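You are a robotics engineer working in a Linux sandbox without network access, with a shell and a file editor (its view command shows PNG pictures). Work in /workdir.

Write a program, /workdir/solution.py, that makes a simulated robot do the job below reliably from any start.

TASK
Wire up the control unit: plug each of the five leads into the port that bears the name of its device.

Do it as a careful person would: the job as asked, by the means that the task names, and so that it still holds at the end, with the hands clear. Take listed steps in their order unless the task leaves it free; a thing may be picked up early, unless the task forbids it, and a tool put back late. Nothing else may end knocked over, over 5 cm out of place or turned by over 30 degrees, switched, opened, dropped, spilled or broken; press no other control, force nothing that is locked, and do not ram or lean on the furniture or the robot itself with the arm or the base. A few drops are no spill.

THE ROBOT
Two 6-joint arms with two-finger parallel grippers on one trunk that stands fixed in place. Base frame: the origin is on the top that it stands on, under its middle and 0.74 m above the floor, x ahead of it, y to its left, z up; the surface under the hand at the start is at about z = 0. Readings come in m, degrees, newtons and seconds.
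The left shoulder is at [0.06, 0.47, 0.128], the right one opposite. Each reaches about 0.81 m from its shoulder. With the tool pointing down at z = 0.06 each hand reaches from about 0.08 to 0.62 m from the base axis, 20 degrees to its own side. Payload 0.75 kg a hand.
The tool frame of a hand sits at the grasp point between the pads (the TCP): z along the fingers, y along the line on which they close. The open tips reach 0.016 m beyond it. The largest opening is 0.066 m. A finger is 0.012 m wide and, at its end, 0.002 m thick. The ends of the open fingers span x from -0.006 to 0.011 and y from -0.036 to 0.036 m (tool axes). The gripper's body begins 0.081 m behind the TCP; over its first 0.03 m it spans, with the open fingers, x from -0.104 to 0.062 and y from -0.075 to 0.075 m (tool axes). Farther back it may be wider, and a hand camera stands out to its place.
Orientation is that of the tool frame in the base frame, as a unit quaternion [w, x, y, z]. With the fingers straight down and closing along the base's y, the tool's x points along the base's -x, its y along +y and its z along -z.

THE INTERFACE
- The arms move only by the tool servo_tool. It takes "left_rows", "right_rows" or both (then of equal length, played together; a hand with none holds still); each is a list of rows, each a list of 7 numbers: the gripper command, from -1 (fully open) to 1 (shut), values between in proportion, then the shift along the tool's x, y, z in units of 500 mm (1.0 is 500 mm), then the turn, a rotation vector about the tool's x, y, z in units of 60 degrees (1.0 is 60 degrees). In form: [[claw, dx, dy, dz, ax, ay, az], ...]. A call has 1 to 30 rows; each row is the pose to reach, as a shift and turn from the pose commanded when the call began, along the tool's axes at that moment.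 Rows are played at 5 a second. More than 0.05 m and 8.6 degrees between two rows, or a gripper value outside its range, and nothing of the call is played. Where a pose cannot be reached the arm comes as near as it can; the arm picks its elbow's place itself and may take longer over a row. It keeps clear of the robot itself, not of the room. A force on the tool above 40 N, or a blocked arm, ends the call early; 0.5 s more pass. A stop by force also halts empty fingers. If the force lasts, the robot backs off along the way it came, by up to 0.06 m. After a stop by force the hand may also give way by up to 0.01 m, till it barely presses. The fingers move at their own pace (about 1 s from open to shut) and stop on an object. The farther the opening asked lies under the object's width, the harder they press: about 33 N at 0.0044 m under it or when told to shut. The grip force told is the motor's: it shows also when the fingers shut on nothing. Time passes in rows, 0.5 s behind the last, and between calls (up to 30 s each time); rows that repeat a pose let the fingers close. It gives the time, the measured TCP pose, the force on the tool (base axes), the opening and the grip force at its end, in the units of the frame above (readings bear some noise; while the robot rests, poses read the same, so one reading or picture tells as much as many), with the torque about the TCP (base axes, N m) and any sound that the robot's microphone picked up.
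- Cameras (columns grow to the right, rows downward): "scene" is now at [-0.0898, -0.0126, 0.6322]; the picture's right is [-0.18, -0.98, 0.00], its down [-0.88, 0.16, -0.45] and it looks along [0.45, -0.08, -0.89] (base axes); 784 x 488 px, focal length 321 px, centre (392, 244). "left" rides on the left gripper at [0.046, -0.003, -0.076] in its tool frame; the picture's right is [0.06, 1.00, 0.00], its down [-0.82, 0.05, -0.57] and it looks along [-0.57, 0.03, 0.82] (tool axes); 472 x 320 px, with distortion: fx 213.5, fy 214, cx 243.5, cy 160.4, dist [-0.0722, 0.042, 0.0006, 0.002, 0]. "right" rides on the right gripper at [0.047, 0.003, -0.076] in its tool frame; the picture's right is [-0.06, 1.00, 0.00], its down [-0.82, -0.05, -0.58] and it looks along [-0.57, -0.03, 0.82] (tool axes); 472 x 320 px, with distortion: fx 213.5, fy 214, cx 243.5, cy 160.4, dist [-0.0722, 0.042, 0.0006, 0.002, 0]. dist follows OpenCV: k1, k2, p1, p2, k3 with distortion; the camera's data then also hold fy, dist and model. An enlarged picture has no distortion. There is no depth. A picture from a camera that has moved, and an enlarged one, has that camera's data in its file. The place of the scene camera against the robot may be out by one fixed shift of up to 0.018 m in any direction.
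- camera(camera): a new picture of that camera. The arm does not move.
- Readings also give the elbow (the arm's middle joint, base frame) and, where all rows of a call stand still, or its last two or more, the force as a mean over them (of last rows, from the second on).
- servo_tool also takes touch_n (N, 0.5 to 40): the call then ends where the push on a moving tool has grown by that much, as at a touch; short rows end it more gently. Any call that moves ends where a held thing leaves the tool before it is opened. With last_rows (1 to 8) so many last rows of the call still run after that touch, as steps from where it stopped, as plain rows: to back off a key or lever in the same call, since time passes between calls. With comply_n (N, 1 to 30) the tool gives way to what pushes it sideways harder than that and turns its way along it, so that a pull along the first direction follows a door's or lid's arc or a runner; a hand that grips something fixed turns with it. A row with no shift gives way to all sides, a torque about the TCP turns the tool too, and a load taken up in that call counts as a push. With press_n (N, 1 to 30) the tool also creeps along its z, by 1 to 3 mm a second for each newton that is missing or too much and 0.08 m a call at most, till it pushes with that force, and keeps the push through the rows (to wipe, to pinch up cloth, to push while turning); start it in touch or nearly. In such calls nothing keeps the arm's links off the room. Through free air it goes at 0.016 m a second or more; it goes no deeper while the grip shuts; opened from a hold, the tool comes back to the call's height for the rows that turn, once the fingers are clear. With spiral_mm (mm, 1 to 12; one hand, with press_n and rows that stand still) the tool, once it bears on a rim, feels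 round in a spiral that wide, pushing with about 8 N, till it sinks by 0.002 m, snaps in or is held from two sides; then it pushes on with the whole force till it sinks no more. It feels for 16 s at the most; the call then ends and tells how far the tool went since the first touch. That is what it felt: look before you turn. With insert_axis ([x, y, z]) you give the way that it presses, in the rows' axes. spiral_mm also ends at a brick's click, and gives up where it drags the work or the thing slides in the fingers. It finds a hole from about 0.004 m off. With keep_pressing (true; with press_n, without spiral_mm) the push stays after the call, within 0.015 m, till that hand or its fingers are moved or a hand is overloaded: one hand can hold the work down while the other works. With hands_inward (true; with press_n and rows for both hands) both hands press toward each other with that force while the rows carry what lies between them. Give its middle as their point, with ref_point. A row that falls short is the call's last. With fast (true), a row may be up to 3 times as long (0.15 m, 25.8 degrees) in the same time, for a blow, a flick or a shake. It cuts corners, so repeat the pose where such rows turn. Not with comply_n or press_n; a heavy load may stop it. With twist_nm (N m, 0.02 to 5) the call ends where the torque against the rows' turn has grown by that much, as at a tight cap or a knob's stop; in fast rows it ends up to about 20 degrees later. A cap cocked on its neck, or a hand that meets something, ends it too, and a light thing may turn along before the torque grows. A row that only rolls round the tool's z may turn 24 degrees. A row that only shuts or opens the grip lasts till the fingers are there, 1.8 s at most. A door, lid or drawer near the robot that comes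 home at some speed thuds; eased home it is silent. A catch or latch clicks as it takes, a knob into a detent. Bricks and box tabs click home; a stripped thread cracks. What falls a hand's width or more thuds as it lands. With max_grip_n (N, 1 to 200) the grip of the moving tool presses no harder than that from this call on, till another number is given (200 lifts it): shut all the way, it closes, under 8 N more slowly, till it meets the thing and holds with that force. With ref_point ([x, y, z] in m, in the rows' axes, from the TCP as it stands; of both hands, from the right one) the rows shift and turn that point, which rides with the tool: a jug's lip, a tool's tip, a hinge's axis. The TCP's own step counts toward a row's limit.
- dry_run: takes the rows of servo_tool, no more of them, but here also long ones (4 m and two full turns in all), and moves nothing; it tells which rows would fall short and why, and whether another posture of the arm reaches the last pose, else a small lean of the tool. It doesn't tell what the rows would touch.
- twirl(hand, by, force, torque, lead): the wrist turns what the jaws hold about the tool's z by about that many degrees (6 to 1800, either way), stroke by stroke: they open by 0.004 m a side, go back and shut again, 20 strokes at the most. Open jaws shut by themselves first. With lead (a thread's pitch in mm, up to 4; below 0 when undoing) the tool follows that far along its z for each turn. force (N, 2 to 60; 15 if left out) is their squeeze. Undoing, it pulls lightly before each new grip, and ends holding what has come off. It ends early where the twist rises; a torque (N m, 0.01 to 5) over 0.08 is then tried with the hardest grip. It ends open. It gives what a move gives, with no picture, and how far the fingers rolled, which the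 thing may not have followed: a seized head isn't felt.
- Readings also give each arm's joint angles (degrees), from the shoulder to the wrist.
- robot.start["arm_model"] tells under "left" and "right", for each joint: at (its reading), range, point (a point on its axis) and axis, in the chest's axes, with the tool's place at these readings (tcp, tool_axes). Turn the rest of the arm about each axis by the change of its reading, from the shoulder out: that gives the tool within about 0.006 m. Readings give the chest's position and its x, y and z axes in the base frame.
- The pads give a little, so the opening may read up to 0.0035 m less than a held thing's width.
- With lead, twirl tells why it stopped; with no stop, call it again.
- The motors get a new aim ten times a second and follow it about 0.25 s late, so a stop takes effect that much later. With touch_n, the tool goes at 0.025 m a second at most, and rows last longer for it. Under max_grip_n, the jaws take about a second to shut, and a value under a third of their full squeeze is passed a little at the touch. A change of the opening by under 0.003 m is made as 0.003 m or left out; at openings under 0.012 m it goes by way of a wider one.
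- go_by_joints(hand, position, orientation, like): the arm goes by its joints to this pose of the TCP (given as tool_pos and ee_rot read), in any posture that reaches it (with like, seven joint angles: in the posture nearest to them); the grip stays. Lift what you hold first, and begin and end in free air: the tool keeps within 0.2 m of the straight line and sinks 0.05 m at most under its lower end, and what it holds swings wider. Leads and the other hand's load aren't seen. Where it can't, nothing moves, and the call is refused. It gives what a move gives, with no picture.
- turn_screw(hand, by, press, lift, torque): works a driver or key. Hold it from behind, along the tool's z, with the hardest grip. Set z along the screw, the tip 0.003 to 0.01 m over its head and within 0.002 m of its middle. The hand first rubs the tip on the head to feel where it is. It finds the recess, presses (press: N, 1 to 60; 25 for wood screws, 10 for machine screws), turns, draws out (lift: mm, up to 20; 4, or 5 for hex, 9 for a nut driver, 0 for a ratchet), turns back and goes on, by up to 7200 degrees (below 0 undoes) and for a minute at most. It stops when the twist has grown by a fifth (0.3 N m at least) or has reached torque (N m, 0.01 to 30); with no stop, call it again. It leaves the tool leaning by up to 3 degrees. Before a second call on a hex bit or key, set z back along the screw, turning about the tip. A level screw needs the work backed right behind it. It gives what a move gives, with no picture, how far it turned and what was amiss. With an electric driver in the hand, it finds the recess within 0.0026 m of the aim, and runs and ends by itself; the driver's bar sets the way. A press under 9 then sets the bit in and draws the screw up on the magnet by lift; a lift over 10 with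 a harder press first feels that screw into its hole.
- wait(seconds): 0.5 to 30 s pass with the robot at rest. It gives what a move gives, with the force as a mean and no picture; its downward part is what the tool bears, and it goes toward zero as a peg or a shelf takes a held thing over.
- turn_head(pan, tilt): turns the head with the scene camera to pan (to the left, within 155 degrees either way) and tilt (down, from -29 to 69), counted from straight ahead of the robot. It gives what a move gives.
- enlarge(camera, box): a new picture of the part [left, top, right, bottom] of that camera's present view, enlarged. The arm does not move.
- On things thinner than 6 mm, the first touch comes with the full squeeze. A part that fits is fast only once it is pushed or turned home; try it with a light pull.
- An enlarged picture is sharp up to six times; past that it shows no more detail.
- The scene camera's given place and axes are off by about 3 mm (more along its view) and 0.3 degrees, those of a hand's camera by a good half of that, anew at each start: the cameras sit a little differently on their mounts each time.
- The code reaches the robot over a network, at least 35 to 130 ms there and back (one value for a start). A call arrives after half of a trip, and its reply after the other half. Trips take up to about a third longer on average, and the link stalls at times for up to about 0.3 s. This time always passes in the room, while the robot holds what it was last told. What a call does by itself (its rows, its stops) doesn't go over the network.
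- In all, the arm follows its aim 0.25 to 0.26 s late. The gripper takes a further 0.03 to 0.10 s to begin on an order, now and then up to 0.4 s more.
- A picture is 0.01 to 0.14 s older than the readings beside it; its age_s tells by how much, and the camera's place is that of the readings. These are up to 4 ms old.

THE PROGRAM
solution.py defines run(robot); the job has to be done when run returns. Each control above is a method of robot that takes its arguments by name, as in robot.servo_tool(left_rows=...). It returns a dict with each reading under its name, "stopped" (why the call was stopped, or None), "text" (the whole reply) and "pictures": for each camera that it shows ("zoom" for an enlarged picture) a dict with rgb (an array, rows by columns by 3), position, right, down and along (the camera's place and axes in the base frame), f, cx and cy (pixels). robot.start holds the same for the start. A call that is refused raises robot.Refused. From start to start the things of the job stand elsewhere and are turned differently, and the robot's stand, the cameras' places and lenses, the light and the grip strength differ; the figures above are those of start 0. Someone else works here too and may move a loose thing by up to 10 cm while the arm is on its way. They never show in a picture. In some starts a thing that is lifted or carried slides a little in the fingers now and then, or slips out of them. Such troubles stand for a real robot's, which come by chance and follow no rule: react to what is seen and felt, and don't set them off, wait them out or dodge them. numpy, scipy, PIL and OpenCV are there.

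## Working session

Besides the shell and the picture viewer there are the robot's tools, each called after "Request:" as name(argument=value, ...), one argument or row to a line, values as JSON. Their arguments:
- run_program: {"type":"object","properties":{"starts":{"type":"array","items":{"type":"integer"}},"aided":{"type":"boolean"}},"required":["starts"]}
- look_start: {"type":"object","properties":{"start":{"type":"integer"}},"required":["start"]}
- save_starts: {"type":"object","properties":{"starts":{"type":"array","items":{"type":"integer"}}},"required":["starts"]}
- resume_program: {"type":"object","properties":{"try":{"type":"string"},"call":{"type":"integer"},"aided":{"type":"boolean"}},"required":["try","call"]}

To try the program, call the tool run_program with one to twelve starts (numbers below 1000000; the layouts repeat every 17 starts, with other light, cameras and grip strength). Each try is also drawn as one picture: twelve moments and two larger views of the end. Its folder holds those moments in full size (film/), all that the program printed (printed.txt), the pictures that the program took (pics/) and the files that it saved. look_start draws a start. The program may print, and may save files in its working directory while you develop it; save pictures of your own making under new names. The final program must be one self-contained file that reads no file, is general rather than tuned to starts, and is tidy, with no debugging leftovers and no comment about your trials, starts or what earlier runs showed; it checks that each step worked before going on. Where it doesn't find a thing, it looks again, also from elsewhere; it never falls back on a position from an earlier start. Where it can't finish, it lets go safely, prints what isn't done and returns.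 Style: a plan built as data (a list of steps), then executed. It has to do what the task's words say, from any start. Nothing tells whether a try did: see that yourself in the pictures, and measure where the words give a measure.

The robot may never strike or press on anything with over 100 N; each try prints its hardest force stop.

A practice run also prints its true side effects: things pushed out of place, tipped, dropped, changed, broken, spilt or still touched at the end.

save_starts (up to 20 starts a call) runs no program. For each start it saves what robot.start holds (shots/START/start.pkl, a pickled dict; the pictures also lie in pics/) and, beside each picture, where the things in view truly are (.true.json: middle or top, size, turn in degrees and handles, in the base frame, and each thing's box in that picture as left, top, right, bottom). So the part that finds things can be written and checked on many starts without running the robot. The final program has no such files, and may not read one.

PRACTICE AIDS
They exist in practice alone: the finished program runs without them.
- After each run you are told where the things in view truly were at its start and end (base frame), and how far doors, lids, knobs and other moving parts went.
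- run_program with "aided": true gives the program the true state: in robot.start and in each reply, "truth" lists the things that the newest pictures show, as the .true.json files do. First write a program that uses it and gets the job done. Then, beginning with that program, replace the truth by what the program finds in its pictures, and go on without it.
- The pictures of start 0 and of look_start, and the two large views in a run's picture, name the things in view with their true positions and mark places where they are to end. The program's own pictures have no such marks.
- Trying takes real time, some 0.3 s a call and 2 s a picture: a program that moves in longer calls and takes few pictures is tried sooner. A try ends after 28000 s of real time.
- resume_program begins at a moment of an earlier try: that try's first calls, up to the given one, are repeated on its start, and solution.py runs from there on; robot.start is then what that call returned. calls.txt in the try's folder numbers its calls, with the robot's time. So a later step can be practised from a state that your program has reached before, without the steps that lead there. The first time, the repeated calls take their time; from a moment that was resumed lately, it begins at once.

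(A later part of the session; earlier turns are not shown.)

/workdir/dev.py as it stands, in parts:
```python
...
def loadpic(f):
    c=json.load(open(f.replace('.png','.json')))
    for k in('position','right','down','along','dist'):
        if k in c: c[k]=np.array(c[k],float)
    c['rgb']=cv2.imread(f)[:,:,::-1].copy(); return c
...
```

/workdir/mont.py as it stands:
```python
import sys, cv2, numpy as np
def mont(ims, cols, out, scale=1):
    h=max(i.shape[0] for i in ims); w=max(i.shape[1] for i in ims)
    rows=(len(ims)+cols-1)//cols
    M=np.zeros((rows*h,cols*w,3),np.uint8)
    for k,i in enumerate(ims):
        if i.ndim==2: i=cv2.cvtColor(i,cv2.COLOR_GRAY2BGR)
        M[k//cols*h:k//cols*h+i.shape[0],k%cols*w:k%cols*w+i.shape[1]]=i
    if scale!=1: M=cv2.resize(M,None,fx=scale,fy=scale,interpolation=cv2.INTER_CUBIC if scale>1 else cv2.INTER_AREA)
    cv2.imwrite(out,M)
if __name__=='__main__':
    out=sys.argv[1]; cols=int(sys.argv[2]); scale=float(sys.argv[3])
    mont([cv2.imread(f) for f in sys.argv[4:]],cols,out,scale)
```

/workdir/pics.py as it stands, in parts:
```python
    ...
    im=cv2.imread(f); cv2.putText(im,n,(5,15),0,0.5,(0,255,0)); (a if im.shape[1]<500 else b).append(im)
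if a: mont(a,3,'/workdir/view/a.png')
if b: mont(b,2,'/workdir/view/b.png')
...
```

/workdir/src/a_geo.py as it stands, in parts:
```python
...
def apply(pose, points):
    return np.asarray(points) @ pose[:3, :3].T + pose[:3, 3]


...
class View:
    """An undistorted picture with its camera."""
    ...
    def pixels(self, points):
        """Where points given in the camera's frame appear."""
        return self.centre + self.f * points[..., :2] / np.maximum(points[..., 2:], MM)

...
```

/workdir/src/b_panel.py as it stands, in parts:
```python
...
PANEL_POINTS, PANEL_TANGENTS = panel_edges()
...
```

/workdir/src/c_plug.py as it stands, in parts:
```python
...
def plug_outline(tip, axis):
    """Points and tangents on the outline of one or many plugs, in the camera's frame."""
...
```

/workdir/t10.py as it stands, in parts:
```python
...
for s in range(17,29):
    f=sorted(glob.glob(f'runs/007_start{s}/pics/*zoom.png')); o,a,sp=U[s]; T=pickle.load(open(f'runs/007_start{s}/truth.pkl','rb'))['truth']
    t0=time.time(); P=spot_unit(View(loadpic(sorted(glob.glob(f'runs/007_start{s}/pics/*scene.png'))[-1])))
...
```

```bash
cd /workdir && cut -c1-190 runs/010_start0/log.txt
```

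```text
unit [423.9 21.8 50.0] 12.12 [1.00 1.00 1.00 1.00 1.00]
calib [-21.7 -4.6 -0.6 -0.9 -0.7 1.9] [1.00 1.00 1.00 0.54 0.14]
===== white 21.70
plug [388.4 -156.5 9.3] 7.72 [0.10 0.16 0.23] 0.75
arm right 0.15 0.00
near (([-4.2 -13.8 0.3] [0.28 0.33 0.41] 0.80))
 down [3.2 12.7 64.2 -0.4 0.5 1.3] 0.73 z 4.93
 down [-3.0 1.2 14.2 -0.0 0.0 0.9] 0.61 z 11.04
 down [-2.5 -3.2 10.4 -0.1 0.3 0.4] 0.62 z 8.62
 at [-0.7 -2.1 -1.4 -0.4 0.1 -0.3] [-6.6 -6.7 9.7]
 shut 17.50 33.30
 search [0.3 -1.2 5.6 -0.2 4.1] 0.61 hand err [0.2 14.9 2.4 0.5 -1.7 2.4]
  tip [-5.4 11.3 21.5] dir [-1.41 -0.52] cam [-1.4 -38.0 90.3] [-2.9 0.5] 0.98 ring 1.00 F [0.00 -0.60 1.00] 
  tip [1.7 -0.1 10.5] dir [1.43 -0.31] cam [-1.4 -38.0 91.8] [-3.0 2.5] 0.90 ring 0.96 F [1.6 2.1 0.0] 
  tip [-3.2 -0.9 5.8] dir [-1.5 -0.6] cam [-1.5 -38.1 90.6] [-3.1 0.7] 0.93 ring 0.79 F [-0.9 -1.7 -0.2] 
  tip [1.3 0.5 10.5] dir [-0.16 0.12] cam [-1.6 -37.9 90.6] [-3.3 0.7] 0.89 ring 0.96 F [-1.30 -1.30 0.80] 
  tip [0.8 1.2 6.0] dir [0.12 0.62] cam [-1.5 -38.0 90.6] [-3.2 0.7] 0.85 ring 0.86 F [0.1 1.0 1.6] 
  tip [0.2 0.7 1.7] dir [0.06 0.71] cam [-1.5 -38.0 90.6] [-3.1 0.7] 0.86 ring 0.75 F [-1.0 0.2 2.6] 
  tip [-0.06 0.61 -0.26] dir [0.08 0.66] cam [-1.5 -38.0 90.6] [-3.1 0.7] 0.92 ring 0.74 F [0.5 1.0 2.0] 
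  F 4
  tip [-1.1 0.2 -2.0] dir [0.13 0.39] cam [-1.6 -38.0 90.6] [-3.3 0.7] 0.84 ring 0.81 F [-1.3 -1.1 5.8] 
  F 4
  tip [-1.3 0.2 -2.2] dir [0.11 0.34] cam [-1.6 -37.9 90.6] [-3.2 0.7] 0.84 ring 0.79 F [-5.7 -6.5 10.3] 
  F 7
  tip [-1.4 -0.1 -6.2] dir [-0.00 0.24] cam [-1.5 -37.4 90.6] [-3.1 0.7] 0.77 ring 0.79 F [0.1 0.3 7.7] 
  F 7
  tip [-1.2 -0.1 -7.5] dir [0.19 0.08] cam [-1.5 -37.9 90.6] [-3.2 0.7] 0.78 ring 0.67 F [-2.5 -1.4 10.3] 
  F 7
  tip [-1.2 -0.1 -7.6] dir [0.21 0.07] cam [-1.5 -37.9 90.6] [-3.2 0.7] 0.70 ring 0.68 F [-4.3 -2.3 11.0] 
   ! 52 servo_tool (heard: snap) None
  F 10
  tip [-1.3 0.0 -11.3] dir [-0.05 0.49] cam [-1.3 -37.5 90.6] [-2.6 0.7] 0.69 ring 0.63 F [1.7 0.4 10.6] snap
  F 10
  tip [-1.2 0.2 -12.0] dir [0.10 0.61] cam [-1.1 -37.5 90.6] [-2.3 0.7] 0.67 ring 0.61 F [-2.6 -3.3 15.3] snap
  tip [-2.3 -0.2 -12.2] dir [-3.2 -0.3] cam [-1.5 -37.6 89.4] [-3.2 -2.6] 0.77 ring 0.63 F [1.20 0.50 0.50] snap
 back [3.2 5.3 -1.4]
 back [2.5 4.9 -2.0]
 back [0.6 0.7 -3.2]
 back [0.1 0.3 -2.5]
===== yellow 69.90
plug [309.6 -94.5 9.2] 16.90 [0.02 -0.08 -0.86] 0.84
arm right 0.11 -5.00
near (([-2.3 -15.0 -0.3] [0.15 0.04 -0.86] 0.81))
 down [3.7 12.9 63.7 -0.4 0.1 2.2] 0.90 z 4.02
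 down [-1.3 -1.2 17.0 0.0 0.4 0.9] 0.67 z 9.42
 down [-3.4 -1.4 7.8 0.0 0.0 -0.2] 0.86 z 9.16
 at [-1.7 -0.8 -1.9 -0.1 0.0 0.0] [-0.9 -0.6 2.3]
 shut 17.50 33.00
 search [1.9 -1.1 4.3 -1.6 -1.0] 0.68 hand err [0.8 14.8 1.7 0.3 -1.5 2.4]
  tip [-2.2 12.8 20.3] dir [3.2 -1.1] cam [-1.6 -39.7 93.8] [-3.0 5.2] 0.86 ring 1.00 F [-0.60 -0.60 -0.20] snap
  tip [3.0 -2.2 7.1] dir [-0.31 -0.05] cam [-1.6 -39.7 93.8] [-3.2 5.1] 0.92 ring 0.89 F [0.8 2.3 -1.4] snap
  tip [-3.2 0.6 6.5] dir [-5.8 0.3] cam [-1.6 -39.9 90.7] [-3.2 -0.4] 1.00 ring 0.79 F [2.4 2.3 -1.3] snap
  tip [-1.8 1.2 7.4] dir [-0.20 -0.22] cam [-1.8 -39.8 90.7] [-3.5 -0.4] 0.92 ring 0.84 F [2.0 2.6 0.3] snap
  tip [-0.8 2.8 8.3] dir [0.28 0.22] cam [-1.7 -39.9 90.7] [-3.4 -0.4] 0.91 ring 0.86 F [-0.50 1.40 1.20] snap
  tip [0.3 -0.6 2.9] dir [0.15 0.10] cam [-1.7 -39.8 90.7] [-3.5 -0.4] 0.91 ring 0.81 F [-0.30 0.50 1.30] snap
  tip [0.44 -0.64 0.56] dir [0.16 0.53] cam [-1.5 -39.9 90.7] [-3.1 -0.4] 0.90 ring 0.79 F [0.1 0.9 1.8] 
  F 4
  tip [0.84 -0.76 -0.23] dir [0.33 0.28] cam [-1.7 -39.9 90.7] [-3.2 -0.4] 0.94 ring 0.79 F [-0.7 -0.6 6.2] 
  F 7
  tip [0.86 -0.48 -0.21] dir [0.62 0.38] cam [-1.4 -39.9 90.7] [-2.9 -0.4] 0.90 ring 0.77 F [0.0 -0.6 12.1] 
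  tip [0.58 -0.33 -0.55] dir [-1.45 0.47] cam [-1.6 -40.0 89.5] [-3.2 -2.5] 1.00 ring 0.79 F [-1.5 -0.8 2.5] 
 back [2.2 4.6 -1.8]
 back [2.5 5.1 -1.9]
 back [0.2 0.5 -3.2]
 back [0.7 0.3 -3.0]
===== orange 114.70
plug [280.0 44.8 9.3] 10.68 [0.17 -0.37 -0.81] 0.84
arm left 0.00 0.00
near (([-4.5 1.3 -0.5] [0.14 -0.43 -0.95] 0.86))
 down [4.2 0.5 58.2 0.5 0.3 2.6] 0.92 z 8.28
 down [0.4 0.8 21.0 0.2 0.1 -0.4] 0.92 z 9.74
 down [0.3 0.1 8.9 0.1 0.1 0.1] 0.91 z 9.65
 at [-0.26 0.21 -1.15 0.04 -0.18 -0.18] [-1.1 0.0 4.6]
 shut 17.50 32.90
 search [-0.4 0.3 0.1 0.2 1.8] 0.59 hand err [6.4 0.1 0.9 -2.0 -0.0 1.5]
  tip [3.8 0.3 20.5] dir [-0.07 0.05] cam [3.6 -35.9 95.4] [4.1 4.0] 0.92 ring 0.65 F [0.50 1.10 1.20] 
  tip [2.5 1.0 15.3] dir [0.18 -0.07] cam [3.6 -35.9 95.5] [4.0 4.1] 0.92 ring 0.81 F [0.1 0.0 2.1] 
  tip [-1.3 0.1 9.3] dir [-0.45 -0.30] cam [3.5 -35.9 94.9] [3.9 3.3] 0.92 ring 0.67 F [0.7 0.1 1.6] 
  tip [-0.2 -0.1 3.9] dir [-0.23 0.04] cam [3.5 -35.9 94.9] [3.8 3.2] 0.91 ring 0.61 F [-0.3 1.8 1.2] 
  tip [-0.02 -1.03 1.44] dir [-0.18 -0.06] cam [3.5 -35.9 94.9] [3.9 3.2] 0.92 ring 0.63 F [-0.5 0.0 1.9] 
  F 4
  tip [-0.5 0.4 -2.4] dir [-0.26 0.17] cam [3.5 -35.9 94.9] [3.9 3.2] 0.83 ring 0.70 F [1.2 -1.5 4.0] 
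  F 4
  tip [-0.2 0.2 -2.9] dir [-0.02 0.03] cam [3.5 -35.9 94.9] [3.9 3.2] 0.83 ring 0.67 F [1.2 1.5 6.9] 
  F 7
  tip [0.0 0.1 -5.9] dir [0.16 -0.07] cam [3.7 -35.9 94.9] [4.1 3.2] 0.77 ring 0.63 F [1.7 -2.7 8.0] 
  F 7
  tip [0.0 0.0 -6.6] dir [0.45 -0.29] cam [3.5 -35.8 94.9] [3.8 3.2] 0.73 ring 0.72 F [0.9 -2.5 11.8] 
  F 10
  tip [0.1 0.1 -7.5] dir [0.73 -0.27] cam [3.6 -35.8 94.9] [3.9 3.2] 0.80 ring 0.56 F [1.3 -2.4 14.6] 
  F 13
  tip [0.1 0.0 -7.8] dir [1.19 -0.68] cam [3.5 -35.8 94.9] [3.6 3.2] 0.85 ring 0.56 F [-0.1 -1.0 17.7] 
  F 16
  tip [0.1 -0.2 -8.0] dir [1.5 -1.6] cam [3.2 -35.8 94.9] [3.1 3.2] 0.83 ring 0.56 F [1.2 -4.1 22.1] 
  F 19
  tip [0.1 -0.3 -8.1] dir [1.8 -1.9] cam [3.1 -35.8 94.9] [2.9 3.2] 0.81 ring 0.61 F [0.8 -2.0 23.3] 
  F 22
  tip [-0.0 -0.2 -8.3] dir [1.8 -1.9] cam [3.2 -35.2 94.9] [3.0 3.2] 0.76 ring 0.49 F [1.7 -3.8 26.4] 
  F 25
  tip [-0.1 -0.2 -8.4] dir [2.1 -1.9] cam [3.1 -35.1 94.8] [2.9 3.2] 0.74 ring 0.53 F [0.8 -0.2 30.6] 
  tip [-4.3 -0.7 -8.4] dir [-3.3 -2.4] cam [2.9 -35.3 90.6] [2.6 -2.3] 0.97 ring 0.51 F [-0.1 1.4 2.9] 
 back [4.4 -4.7 -1.1]
 back [1.0 -0.8 -3.4]
 back [1.0 -1.1 -2.9]
 back [0.7 -1.3 -2.4]
===== blue 163.40
plug [263.1 104.2 9.3] 17.88 [-0.88 -0.42 0.21] 0.81
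arm left 0.00 0.00
near (([-4.0 2.0 -0.0] [-0.89 -0.41 0.28] 0.86))
 down [3.1 -2.0 55.3 0.4 0.4 2.2] 0.92 z 11.53
 down [0.5 0.8 23.2 0.1 0.3 0.2] 0.89 z 11.43
 down [-1.2 0.5 11.0 -0.1 -0.3 0.4] 0.90 z 10.00
 at [-1.7 -0.9 -1.1 -0.1 -0.1 -0.4] [-2.0 0.1 5.6]
 shut 17.50 32.90
 search [2.0 0.2 1.1 0.5 4.1] 0.67 hand err [6.1 -0.3 0.8 -2.0 -0.2 1.4]
  tip [2.3 0.4 19.5] dir [-1.9 -0.8] cam [3.5 -38.2 93.7] [3.6 2.0] 0.97 ring 1.00 F [-0.40 -0.60 0.60] 
  tip [-2.0 -0.6 14.2] dir [-2.1 -0.4] cam [3.5 -38.1 92.1] [3.6 0.0] 0.94 ring 1.00 F [0.8 -0.8 1.7] 
  tip [1.1 -0.4 9.8] dir [0.79 -0.02] cam [3.5 -38.1 92.7] [3.5 0.7] 0.97 ring 0.95 F [0.40 -0.60 1.00] 
  tip [0.1 1.0 5.0] dir [0.53 0.31] cam [3.4 -38.0 92.7] [3.5 0.7] 0.92 ring 0.82 F [-1.2 2.5 1.5] 
  tip [0.04 1.02 1.01] dir [0.35 0.65] cam [3.4 -38.1 92.7] [3.5 0.7] 0.92 ring 0.81 F [-1.4 3.2 0.4] 
  tip [-0.85 1.15 0.32] dir [0.24 0.48] cam [3.5 -38.1 92.7] [3.5 0.6] 1.00 ring 0.79 F [-1.8 4.3 0.4] 
  tip [-0.88 -0.45 0.39] dir [0.24 0.05] cam [3.4 -38.1 92.7] [3.4 0.6] 0.99 ring 0.77 F [-2.1 4.3 -0.2] 
  tip [-0.88 -0.42 0.37] dir [0.22 0.16] cam [3.5 -38.1 92.7] [3.5 0.6] 1.00 ring 0.77 F [-2.7 4.4 0.9] 
  tip [-0.81 -0.69 0.09] dir [0.13 0.11] cam [3.4 -38.1 92.7] [3.4 0.6] 1.00 ring 0.75 F [-1.8 2.5 0.9] 
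  F 4
  tip [-1.36 -0.82 -0.79] dir [-0.10 0.19] cam [3.4 -38.0 92.7] [3.4 0.6] 1.00 ring 0.77 F [-1.8 1.5 4.6] 
  F 7
  tip [-1.4 -0.2 -2.8] dir [-0.04 0.89] cam [3.5 -38.1 92.7] [3.5 0.6] 0.92 ring 0.79 F [-4.2 0.7 11.6] 
  F 7
  tip [-1.8 -0.4 -5.7] dir [-0.47 0.52] cam [3.3 -38.0 92.7] [3.1 0.6] 0.90 ring 0.79 F [-0.8 1.0 4.8] 
  F 7
  tip [-1.6 -0.3 -7.2] dir [-0.63 1.16] cam [3.5 -38.1 92.7] [3.5 0.6] 0.89 ring 0.70 F [-4.2 1.4 9.6] 
  F 7
  tip [-1.6 -0.0 -7.4] dir [-0.7 1.9] cam [3.7 -38.0 92.7] [3.9 0.6] 0.90 ring 0.68 F [-5.0 3.6 10.8] 
  F 10
  tip [-1.6 0.1 -9.8] dir [-0.8 2.2] cam [3.7 -38.1 92.7] [3.9 0.6] 0.84 ring 0.61 F [-1.8 1.9 11.8] 
   ! 222 servo_tool (heard: snap) None
  F 10
  tip [-1.7 0.1 -11.6] dir [-0.9 2.3] cam [3.7 -37.8 92.7] [3.9 0.6] 0.77 ring 0.61 F [-4.2 4.3 12.5] snap
  F 10
  tip [-1.6 -0.1 -11.8] dir [-0.8 2.0] cam [3.5 -37.9 92.7] [3.6 0.6] 0.75 ring 0.61 F [-6.2 5.1 15.9] snap
  tip [-0.9 0.0 -11.7] dir [-1.1 2.0] cam [3.5 -37.8 93.4] [3.5 0.4] 0.83 ring 0.61 F [-3.2 1.5 6.9] snap
 back [2.6 -6.1 -1.7]
 back [-0.4 -0.2 -3.6]
 back [-0.7 -1.1 -2.4]
 back [-0.3 -0.7 -1.7]
===== grey 213.40
plug [308.6 -26.8 9.3] 16.43 [-0.20 -0.11 0.04] 0.74
arm left 0.26 0.00
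near (([-3.8 1.9 0.2] [-0.18 -0.07 0.10] 0.83))
 down [2.8 -1.0 50.9 0.6 0.4 1.7] 0.92 z 12.17
 down [2.2 2.0 24.1 -0.1 0.2 0.5] 0.92 z 9.64
 down [0.2 0.1 10.2 -0.1 -0.2 -0.3] 0.92 z 9.67
 at [-0.07 0.16 -1.17 0.20 -0.09 -0.17] [-1.7 5.1 2.2]
 shut 17.10 33.00
 search [0.6 0.8 0.5 -1.8 1.5] 0.61 hand err [6.2 -0.1 1.0 -2.1 -0.2 1.4]
  tip [1.3 -1.4 22.2] dir [-2.6 -2.6] cam [2.9 -36.5 94.3] [2.0 1.2] 1.00 ring 1.00 F [0.40 -1.00 1.00] snap
  tip [2.7 0.7 14.6] dir [3.4 0.1] cam [3.0 -36.7 95.3] [2.0 4.5] 0.92 ring 1.00 F [0.0 1.6 1.1] snap
  tip [-1.7 3.3 6.2] dir [-0.23 0.44] cam [2.9 -36.7 95.1] [1.9 4.2] 0.92 ring 0.89 F [-2.8 3.3 1.0] snap
  tip [-1.0 -0.4 4.7] dir [0.04 -0.06] cam [2.9 -36.7 95.1] [1.9 4.2] 0.86 ring 0.75 F [-1.50 1.50 1.30] snap
  tip [0.0 -0.9 3.1] dir [0.12 -0.05] cam [2.9 -36.7 95.1] [1.9 4.2] 0.89 ring 0.75 F [-1.9 3.0 0.7] snap
  tip [0.4 -1.9 1.4] dir [0.22 -0.36] cam [2.9 -36.6 95.1] [1.9 4.2] 0.91 ring 0.74 F [-0.3 1.8 1.4] 
  F 4
  tip [-0.1 0.1 -1.6] dir [0.01 0.15] cam [3.0 -36.6 95.1] [2.1 4.2] 0.84 ring 0.75 F [0.4 -0.9 2.4] 
  F 4
  tip [-0.2 0.3 -2.5] dir [0.04 0.16] cam [3.0 -36.6 95.1] [2.1 4.2] 0.82 ring 0.77 F [0.0 0.5 5.1] 
  F 7
  tip [0.1 0.0 -3.9] dir [0.01 0.11] cam [2.9 -36.7 95.1] [1.9 4.2] 0.80 ring 0.75 F [0.0 0.4 6.7] 
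  F 7
  tip [0.2 -0.2 -5.0] dir [0.03 -0.13] cam [2.8 -36.1 95.1] [1.8 4.2] 0.82 ring 0.74 F [-0.3 -0.3 7.9] 
  F 10
  tip [0.2 -0.3 -5.9] dir [0.02 -0.28] cam [2.7 -36.1 95.1] [1.6 4.2] 0.75 ring 0.70 F [-0.8 -0.6 12.5] 
  F 13
  tip [0.2 -0.3 -7.0] dir [-0.07 -0.26] cam [2.7 -36.1 95.1] [1.7 4.2] 0.70 ring 0.65 F [-0.8 -1.9 16.8] 
  F 16
  tip [0.2 -0.2 -7.7] dir [-0.00 -0.10] cam [2.8 -36.1 95.1] [1.8 4.2] 0.74 ring 0.67 F [-2.2 1.4 19.3] 
  F 19
  tip [0.2 -0.3 -7.7] dir [-0.00 -0.25] cam [2.7 -36.1 95.1] [1.7 4.2] 0.69 ring 0.65 F [-0.4 -0.4 20.9] 
   ! 283 servo_tool (heard: snap) None
  F 22
  tip [0.0 -0.2 -11.6] dir [-0.21 -0.12] cam [2.9 -36.6 95.2] [2.0 4.2] 0.76 ring 0.63 F [2.4 -4.0 21.6] snap
  F 22
  tip [-0.0 -0.3 -11.9] dir [-0.10 -0.20] cam [2.9 -36.5 95.1] [2.0 4.2] 0.70 ring 0.63 F [-1.3 -1.5 26.9] snap
  tip [-2.9 -0.3 -11.8] dir [-4.1 -0.2] cam [3.0 -36.6 92.2] [2.2 0.3] 0.83 ring 0.67 F [-3.6 2.5 5.6] snap
 back [2.3 -3.9 -1.5]
 back [0.4 -1.1 -3.1]
 back [0.5 0.0 -2.2]
 back [0.5 -0.3 -2.3]
```

```bash
cd /workdir && cat > snaps.py <<'E'
import glob,cv2,sys
from mont import mont
d=sys.argv[1]; a=[]
for f in sorted(glob.glob(d+'/pics/*zoom.png'),key=lambda f:int(f.split('/')[-1].split('_')[0])):
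    im=cv2.imread(f)
    if im.shape[1]>500: cv2.putText(im,f.split('/')[-1],(5,20),0,0.7,(0,255,0),2); a.append(im)
mont(a[1:],4,'/workdir/view/a.png',0.62)
E
python3 snaps.py runs/010_start0
```

```text
(no output)
```

View /workdir/view/a.png

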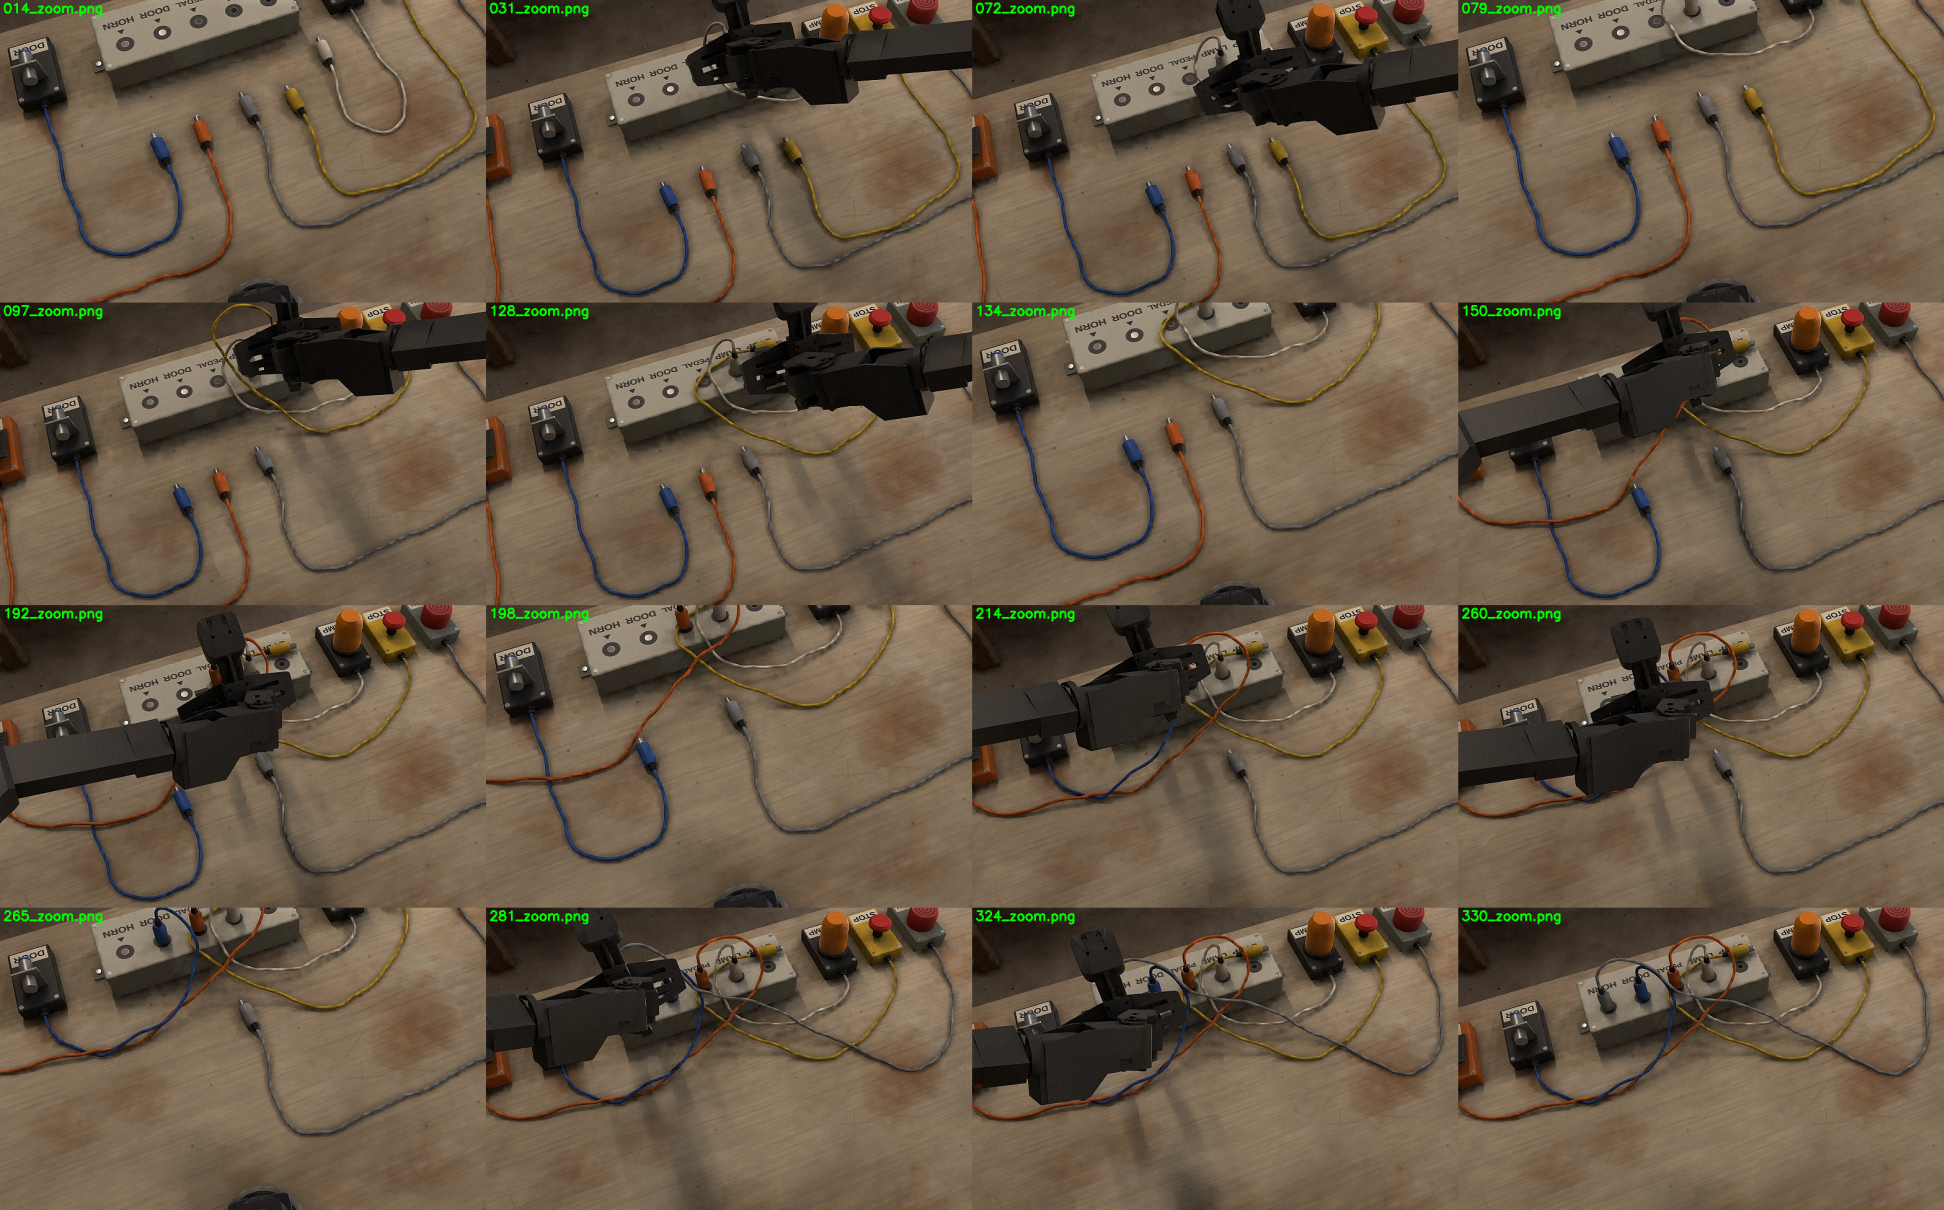

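```bash
cd /workdir && for s in 19 23 33; do echo "## $s"; grep -v -E '^  tip|^  F|^ back|^ down' runs/010_start$s/log.txt | cut -c1-170; done
```

```text
## 19
unit [460.1 27.9 50.0] -6.34 [1.00 1.00 1.00 1.00 1.00]
calib [-27.6 -6.6 2.8 -1.1 -4.2 -4.6] [0.95 0.98 1.00 0.56 0.04]
===== white 20.70
plug [364.5 -83.4 9.3] -5.02 [0.15 0.25 0.36] 0.77
arm right 0.02 0.00
near (([-17.2 -5.9 0.3] [0.21 0.33 0.47] 0.81))
 at [-0.25 0.70 -0.63 -0.10 -0.35 -0.12] [-1.7 -2.9 5.7]
 shut 17.20 31.20
 search [0.7 -0.3 0.3 -0.5 -2.0] 0.65 hand err [15.4 6.8 1.3 -0.1 -0.5 0.2]
===== yellow 63.00
plug [308.2 -31.6 9.3] -3.97 [0.06 -0.03 -0.80] 0.87
arm right 0.00 0.00
near (([-17.4 -5.9 -0.4] [0.14 0.06 -0.85] 0.90))
 at [-1.01 0.19 -0.59 0.25 -0.22 0.47] [-1.1 -1.4 5.6]
 shut 17.50 30.80
 search [1.8 -0.5 0.1 -0.8 0.6] 0.69 hand err [15.3 7.4 1.5 -0.2 -0.2 0.1]
===== orange 110.80
plug [370.9 123.2 9.2] -11.07 [0.16 -0.38 -0.80] 0.81
arm left 0.05 0.00
near (([-3.5 2.5 -0.3] [0.14 -0.42 -0.92] 0.84))
 at [-0.0 -2.1 -0.3 0.0 -0.1 -0.3] [0.0 -0.4 1.8]
 shut 17.20 30.70
 search [-0.3 -0.3 1.6 -2.0 4.8] 0.50 hand err [7.6 -0.2 0.7 1.1 0.6 -3.8]
   ! 161 servo_tool (heard: snap) None
===== blue 159.60
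plug [340.7 41.0 9.3] -2.29 [-0.23 -0.12 0.08] 0.82
arm left 0.00 0.00
near (([-2.7 3.2 0.8] [-0.18 -0.07 0.12] 0.85))
 at [1.7 -0.9 2.5 -0.4 -0.4 0.1] [-0.8 0.6 7.1]
 shut 17.50 31.20
 search [-0.6 -0.7 -0.5 -0.7 4.4] 0.51 hand err [7.0 0.4 0.4 1.0 0.4 -3.6]
===== grey 209.80
plug [429.3 -28.5 9.0] -98.02 [-0.08 -0.03 0.05] 0.60
TROUBLE grey neither arm can take the plug to its port
## 23
unit [506.6 54.2 50.0] -1.38 [1.00 1.00 1.00 1.00 1.00]
calib [-2.9 -17.8 3.7 -0.9 -0.7 -1.5] [1.00 1.00 1.00 0.56 0.05]
===== white 21.20
plug [373.0 -21.9 9.2] 2.31 [0.19 0.29 0.38] 0.77
arm left 0.01 0.00
near (([1.2 2.6 -0.1] [0.25 0.36 0.47] 0.80))
 at [1.30 0.67 -0.62 -0.14 -0.47 0.14] [0.4 -1.0 3.8]
 shut 17.10 24.50
 search [-2.3 -1.4 0.2 -0.3 -0.4] 0.68 hand err [-2.8 2.6 -2.5 -0.2 0.6 -1.6]
   ! 58 servo_tool (heard: snap) None
===== yellow 72.60
plug [396.5 27.5 9.2] -1.41 [0.15 0.09 -0.66] 0.77
arm right 0.12 0.00
near (([2.3 2.1 1.8] [0.17 0.10 -0.78] 0.78))
 at [-0.9 -0.4 12.8 -0.2 -0.8 -0.7] [-10.0 -12.2 20.0]
   ! 83 servo_tool () stopped in row 1 (right hand): the force on the tool passed its limit at 40 N (the readings are from after the stop); the commanded pose is now the 
TROUBLE yellow the right arm was stopped: stopped in row 1 (right hand): the force on the tool passed its limit at 40 N (the readings are from after the stop); the comman
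===== orange 93.60
plug [364.5 139.4 9.3] -2.89 [0.28 -0.23 -0.70] 0.64
arm left 0.00 0.00
near (([3.9 1.7 -0.2] [0.28 -0.26 -0.73] 0.87) ([37.9 -108.8 -0.2] [0.04 -0.04 -0.90] 0.59))
 at [1.8 -2.5 0.8 -0.4 -0.3 0.1] [0.20 -0.60 0.80]
 shut 16.80 23.80
 search [-2.8 -1.4 -0.7 -0.7 0.9] 0.61 hand err [-3.3 3.0 -2.0 -0.2 0.8 -1.4]
===== blue 146.30
plug [373.7 180.0 9.3] -7.40 [-1.00 -0.53 0.11] 0.75
arm left 0.27 0.00
near (([3.4 1.8 -0.1] [-1.02 -0.46 0.24] 0.77))
 at [2.2 -0.6 0.5 -0.3 -0.3 -0.4] [-1.0 1.3 6.7]
 shut 16.80 24.30
 search [-1.41 -1.37 -1.46 -0.42 -0.59] 0.62 hand err [-4.0 3.1 -2.5 -0.3 0.9 -1.4]
   ! 196 servo_tool (heard: snap) None
===== grey 197.60
plug [384.0 97.8 9.4] 1.99 [-0.18 -0.03 0.13] 0.79
arm left 0.11 5.00
near (([2.9 1.7 0.3] [-0.19 -0.09 0.07] 0.86))
 at [-0.66 0.21 -0.68 0.26 0.05 0.18] [-1.8 -0.1 4.5]
 shut 16.40 24.00
 search [-1.49 -1.16 -0.36 -1.44 -0.64] 0.57 hand err [-4.5 3.3 -2.8 -0.3 1.0 -1.5]
   ! 255 servo_tool (heard: snap) None
## 33
unit [522.3 -58.3 50.0] -0.77 [1.00 1.00 1.00 1.00 1.00]
calib [-2.8 14.9 4.7 2.0 -5.4 1.4] [0.04 0.86 1.00 0.98 0.79]
===== white 22.10
plug [397.3 -205.3 9.2] 5.06 [0.01 0.07 0.14] 0.81
arm right 0.58 0.00
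near (([-3.9 -2.3 -0.0] [0.25 0.34 0.44] 0.81))
 at [-0.8 -0.1 5.2 -0.4 -0.5 -0.4] [-15.9 -10.5 21.9]
   ! 20 servo_tool () stopped in row 1 (right hand): the force on the tool passed its limit at 44 N (the readings are from after the stop); the commanded pose is now the 
TROUBLE white the right arm was stopped: stopped in row 1 (right hand): the force on the tool passed its limit at 44 N (the readings are from after the stop); the command
===== yellow 44.50
plug [425.6 -163.7 9.2] -7.72 [0.25 0.16 -0.57] 0.78
arm right 0.11 -5.00
near (([-5.5 -1.9 0.5] [0.30 0.22 -0.63] 0.83))
 at [-1.2 0.6 4.4 -0.4 -0.4 -0.4] [-7.3 -6.0 11.6]
 shut 17.50 33.40
 search [-0.1 -0.5 -2.1 -2.2 4.5] 0.61 hand err [2.7 1.9 -3.6 1.6 0.1 2.3]
   ! 72 servo_tool (heard: snap) None
===== orange 99.50
plug [424.2 -31.1 9.2] -0.30 [0.30 -0.26 -0.69] 0.79
arm right 0.00 0.00
near (([-6.6 -2.5 0.2] [0.35 -0.21 -0.69] 0.82))
 at [0.6 2.0 2.0 0.2 -0.4 -0.2] [0.00 0.20 1.30]
 shut 17.50 32.70
 search [-0.8 -0.3 -1.8 -1.3 3.4] 0.69 hand err [3.7 1.5 -3.4 1.6 -0.3 2.7]
   ! 133 servo_tool (heard: snap) None
===== blue 155.20
plug [378.7 -71.9 9.3] -3.04 [-0.28 -0.18 -0.02] 0.76
arm right 0.13 5.00
near (([-4.9 -1.4 0.6] [-0.21 -0.10 0.08] 0.78))
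 at [0.4 -1.4 2.3 -0.0 -0.6 0.1] [-5.4 -7.6 11.9]
 shut 17.50 33.20
 search [-0.6 -0.6 -0.9 -1.2 2.3] 0.63 hand err [4.2 1.6 -1.7 1.7 -0.5 2.7]
   ! 200 servo_tool (heard: snap) None
===== grey 212.80
plug [397.4 -208.8 9.3] 1.89 [0.05 0.13 0.22] 0.75
arm right 2.20 15.00
near (([-3.9 -1.9 0.0] [0.32 0.41 0.52] 0.82))
 at [-0.7 -1.8 1.7 -0.3 -0.3 -0.6] [-9.6 -9.0 13.1]
 shut 17.50 32.40
   ! 227 servo_tool () stopped in row 20 (right hand): the arm was blocked; the commanded pose is now the measured one
TROUBLE grey the right arm was stopped: stopped in row 20 (right hand): the arm was blocked; the commanded pose is now the measured one
```

```bash
cd /workdir && grep -A9 '===== yellow' runs/010_start23/log.txt | cut -c1-330; grep -A9 '===== white' runs/010_start33/log.txt | cut -c1-200;  sed -n 70,86p runs/010_start23/calls.txt; ls runs/010_start23/pics | grep png | sed -n 45,60p | xargs; ls runs/010_start33/pics | grep png | head -14 | xargs; python3 snaps.py runs/010_start23
```

```text
===== yellow 72.60
plug [396.5 27.5 9.2] -1.41 [0.15 0.09 -0.66] 0.77
arm right 0.12 0.00
near (([2.3 2.1 1.8] [0.17 0.10 -0.78] 0.78))
 down [-3.2 -2.1 49.5 -0.5 0.5 -5.1] 0.90 z 14.33
 down [-0.9 0.3 30.4 0.1 0.0 3.4] 0.58 z 6.63
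 down [-0.6 -5.2 12.5 -0.4 -0.1 -1.8] 0.60 z 3.19
 at [-0.9 -0.4 12.8 -0.2 -0.8 -0.7] [-10.0 -12.2 20.0]
   ! 83 servo_tool () stopped in row 1 (right hand): the force on the tool passed its limit at 40 N (the readings are from after the stop); the commanded pose is now the measured one
TROUBLE yellow the right arm was stopped: stopped in row 1 (right hand): the force on the tool passed its limit at 40 N (the readings are from after the stop); the commanded pose is now the measured one
===== white 22.10
plug [397.3 -205.3 9.2] 5.06 [0.01 0.07 0.14] 0.81
arm right 0.58 0.00
near (([-3.9 -2.3 -0.0] [0.25 0.34 0.44] 0.81))
 down [3.6 -0.2 58.7 -0.3 0.4 0.8] 0.83 z 9.61
 down [-2.0 -0.4 24.2 0.2 -0.2 4.4] 0.47 z 7.04
 down [-2.7 -4.9 4.9 -0.4 0.5 -1.1] 0.69 z 7.97
 at [-0.8 -0.1 5.2 -0.4 -0.5 -0.4] [-15.9 -10.5 21.9]
   ! 20 servo_tool () stopped in row 1 (right hand): the force on the tool passed its limit at 44 N (the readings are from after the stop); the commanded pose is now the measured one
TROUBLE white the right arm was stopped: stopped in row 1 (right hand): the force on the tool passed its limit at 44 N (the readings are from after the stop); the commanded pose is now the measured on
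70 67.0 s servo_tool
71 68.2 s servo_tool
72 71.8 s servo_tool
73 72.6 s go_by_joints
74 72.7 s enlarge
75 80.2 s servo_tool
76 80.2 s enlarge
77 82.0 s servo_tool
78 82.1 s enlarge
79 83.1 s servo_tool
80 83.2 s enlarge
81 84.0 s servo_tool
82 84.1 s enlarge
83 85.0 s servo_tool
84 85.8 s servo_tool
85 87.0 s servo_tool
86 92.8 s servo_tool
109_zoom.png 111_zoom.png 119_zoom.png 120_zoom.png 121_zoom.png 123_zoom.png 124_zoom.png 127_zoom.png 128_zoom.png 130_zoom.png 132_zoom.png 134_zoom.png 136_zoom.png 138_zoom.png 140_zoom.png 143_zoom.png
000_left.png 000_right.png 000_scene.png 006_scene.png 007_zoom.png 010_zoom.png 014_zoom.png 017_zoom.png 019_zoom.png 021_zoom.png 023_zoom.png 031_zoom.png 034_zoom.png 036_zoom.png
```

View /workdir/view/a.png

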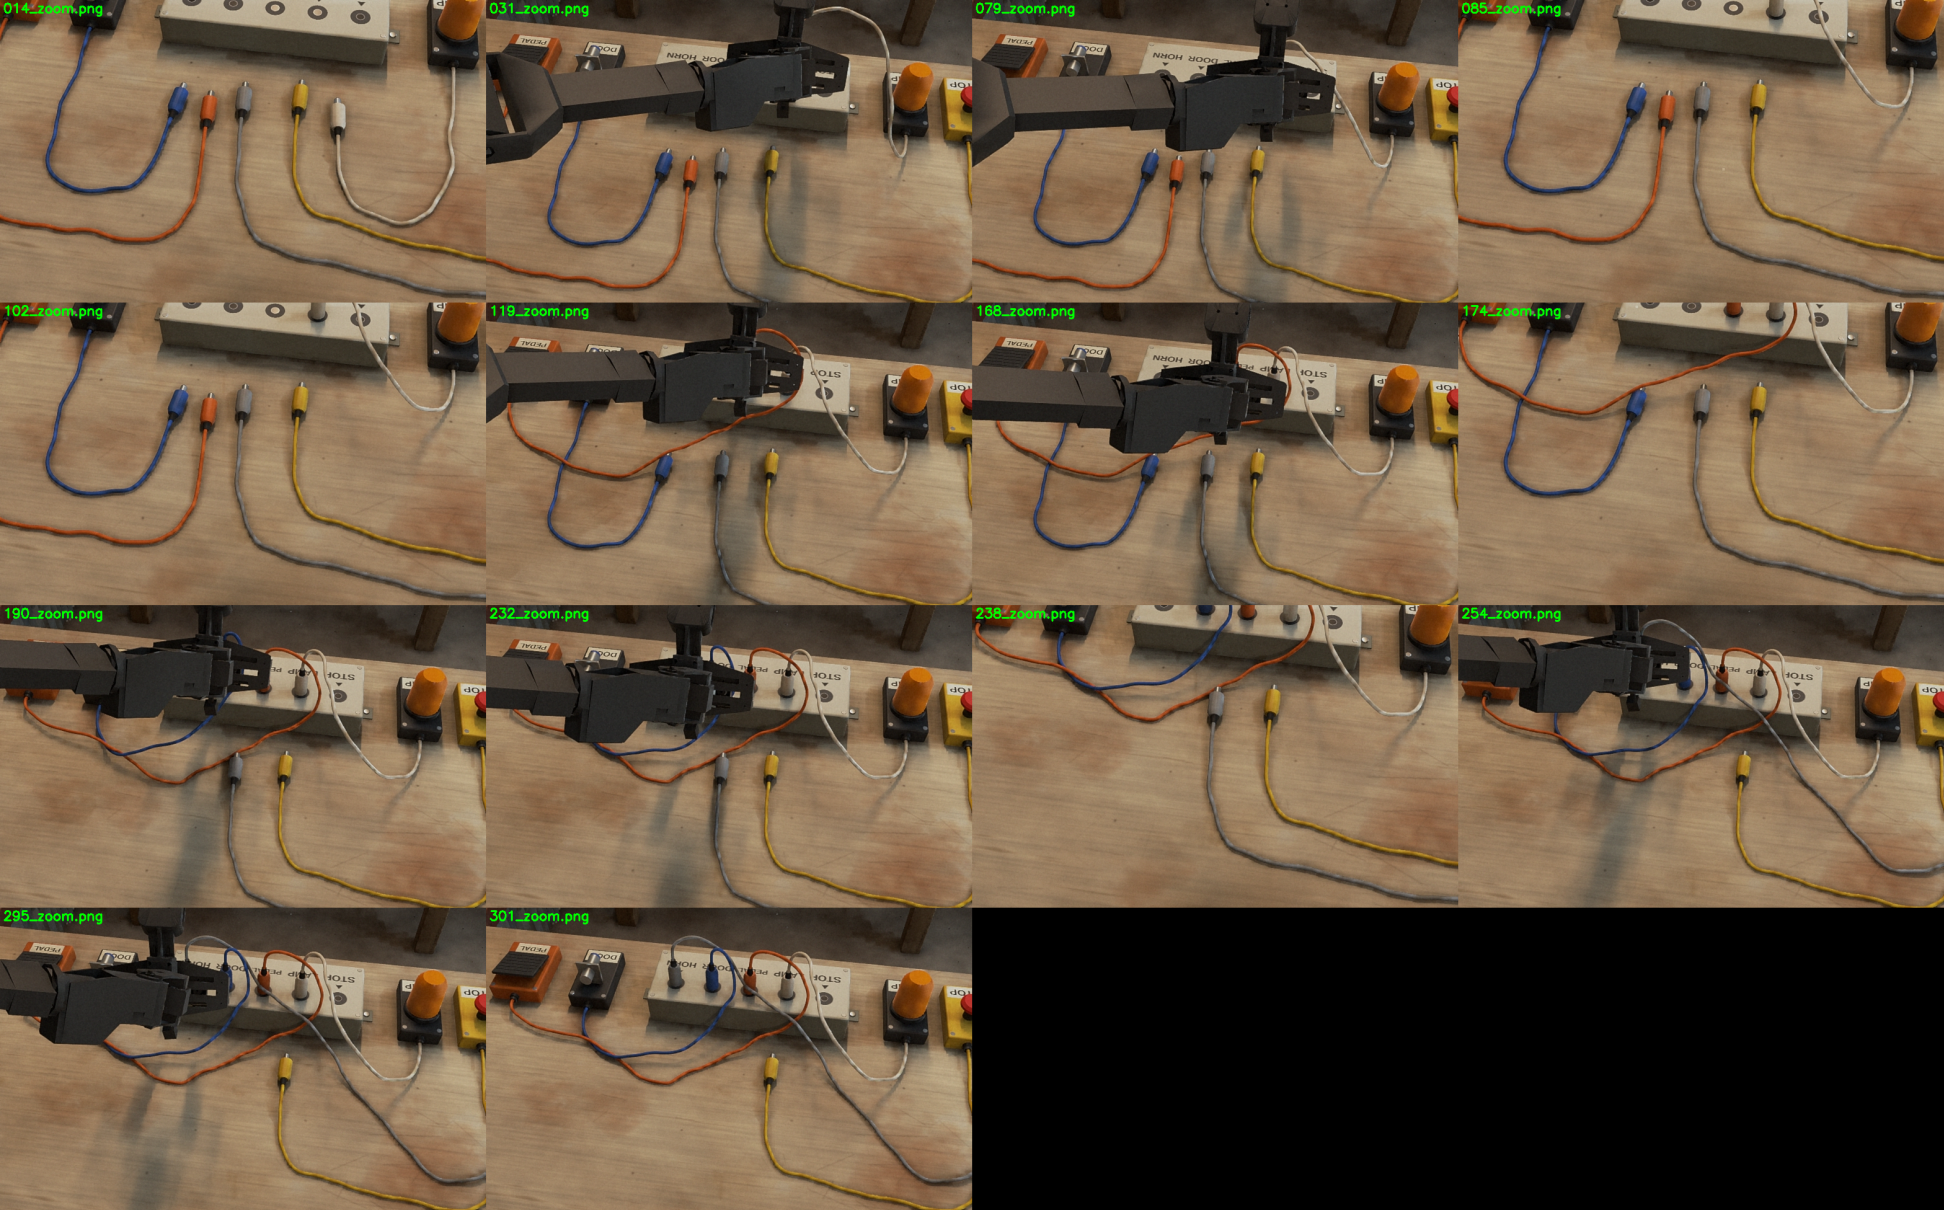

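```bash
cd /workdir && cat > dv.py <<'E'
from dev import loadpic,glob,pickle,json
from mont import mont
import time,sys,os
exec(''.join(open(f).read() for f in sorted(glob.glob('/workdir/src/[a-e]_*.py'))))
np.set_printoptions(precision=2,suppress=True,linewidth=220)
def picfiles(d):
    """call number -> picture file"""
    calls=[l.split() for l in open(d+'/calls.txt')]
    n=[int(c[0]) for c in calls if c[3] in('enlarge','camera')]
    f=sorted([x for x in glob.glob(d+'/pics/*.png') if not os.path.basename(x).startswith('000_')],key=lambda f:int(os.path.basename(f).split('_')[0]))
    assert len(n)==len(f),(len(n),len(f))
    return dict(zip(n,f))
def recs(d):
    R=pickle.load(open(d+'/rec.pkl','rb')); F=picfiles(d)
    for r in R: r['files']=[F[r['call']-r['n']+1+i] for i in range(r['n'])]
    return R
def views(r): return [View(loadpic(f)) for f in r['files']]
def draw(view,panel=None,plug=None,k=2,gamma=0.7):
    im=cv2.resize((255*(view.rgb/255.)**gamma).astype(np.uint8),None,fx=k,fy=k,interpolation=cv2.INTER_CUBIC)
    for P,c in ((None if panel is None else apply(panel,PANEL_POINTS),(0,255,0)),(None if plug is None else plug_outline(*plug)[0],(255,0,255))):
        if P is None: continue
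        for p in view.pixels(P):
            if np.abs(p).max()<5000: cv2.circle(im,tuple(((p+.5)*k*16-8).astype(int)),16,c,-1,cv2.LINE_AA,4)
    return np.ascontiguousarray(im[:,:,::-1])
E
python3 - <<'E'
from dv import *
R=recs('runs/010_start0'); ims=[]
for n in('white','yellow','orange','grey'):
    r=[r for r in R if r['name']==n][0]; v=views(r)
    ims+=[draw(v[0],r['seen'],(r['tip'],r['axis']),k=2),draw(v[1],None,None,k=2)]
mont(ims[:4],2,'view/a.png'); mont(ims[4:],2,'view/b.png')
E
```

```text
(no output)
```

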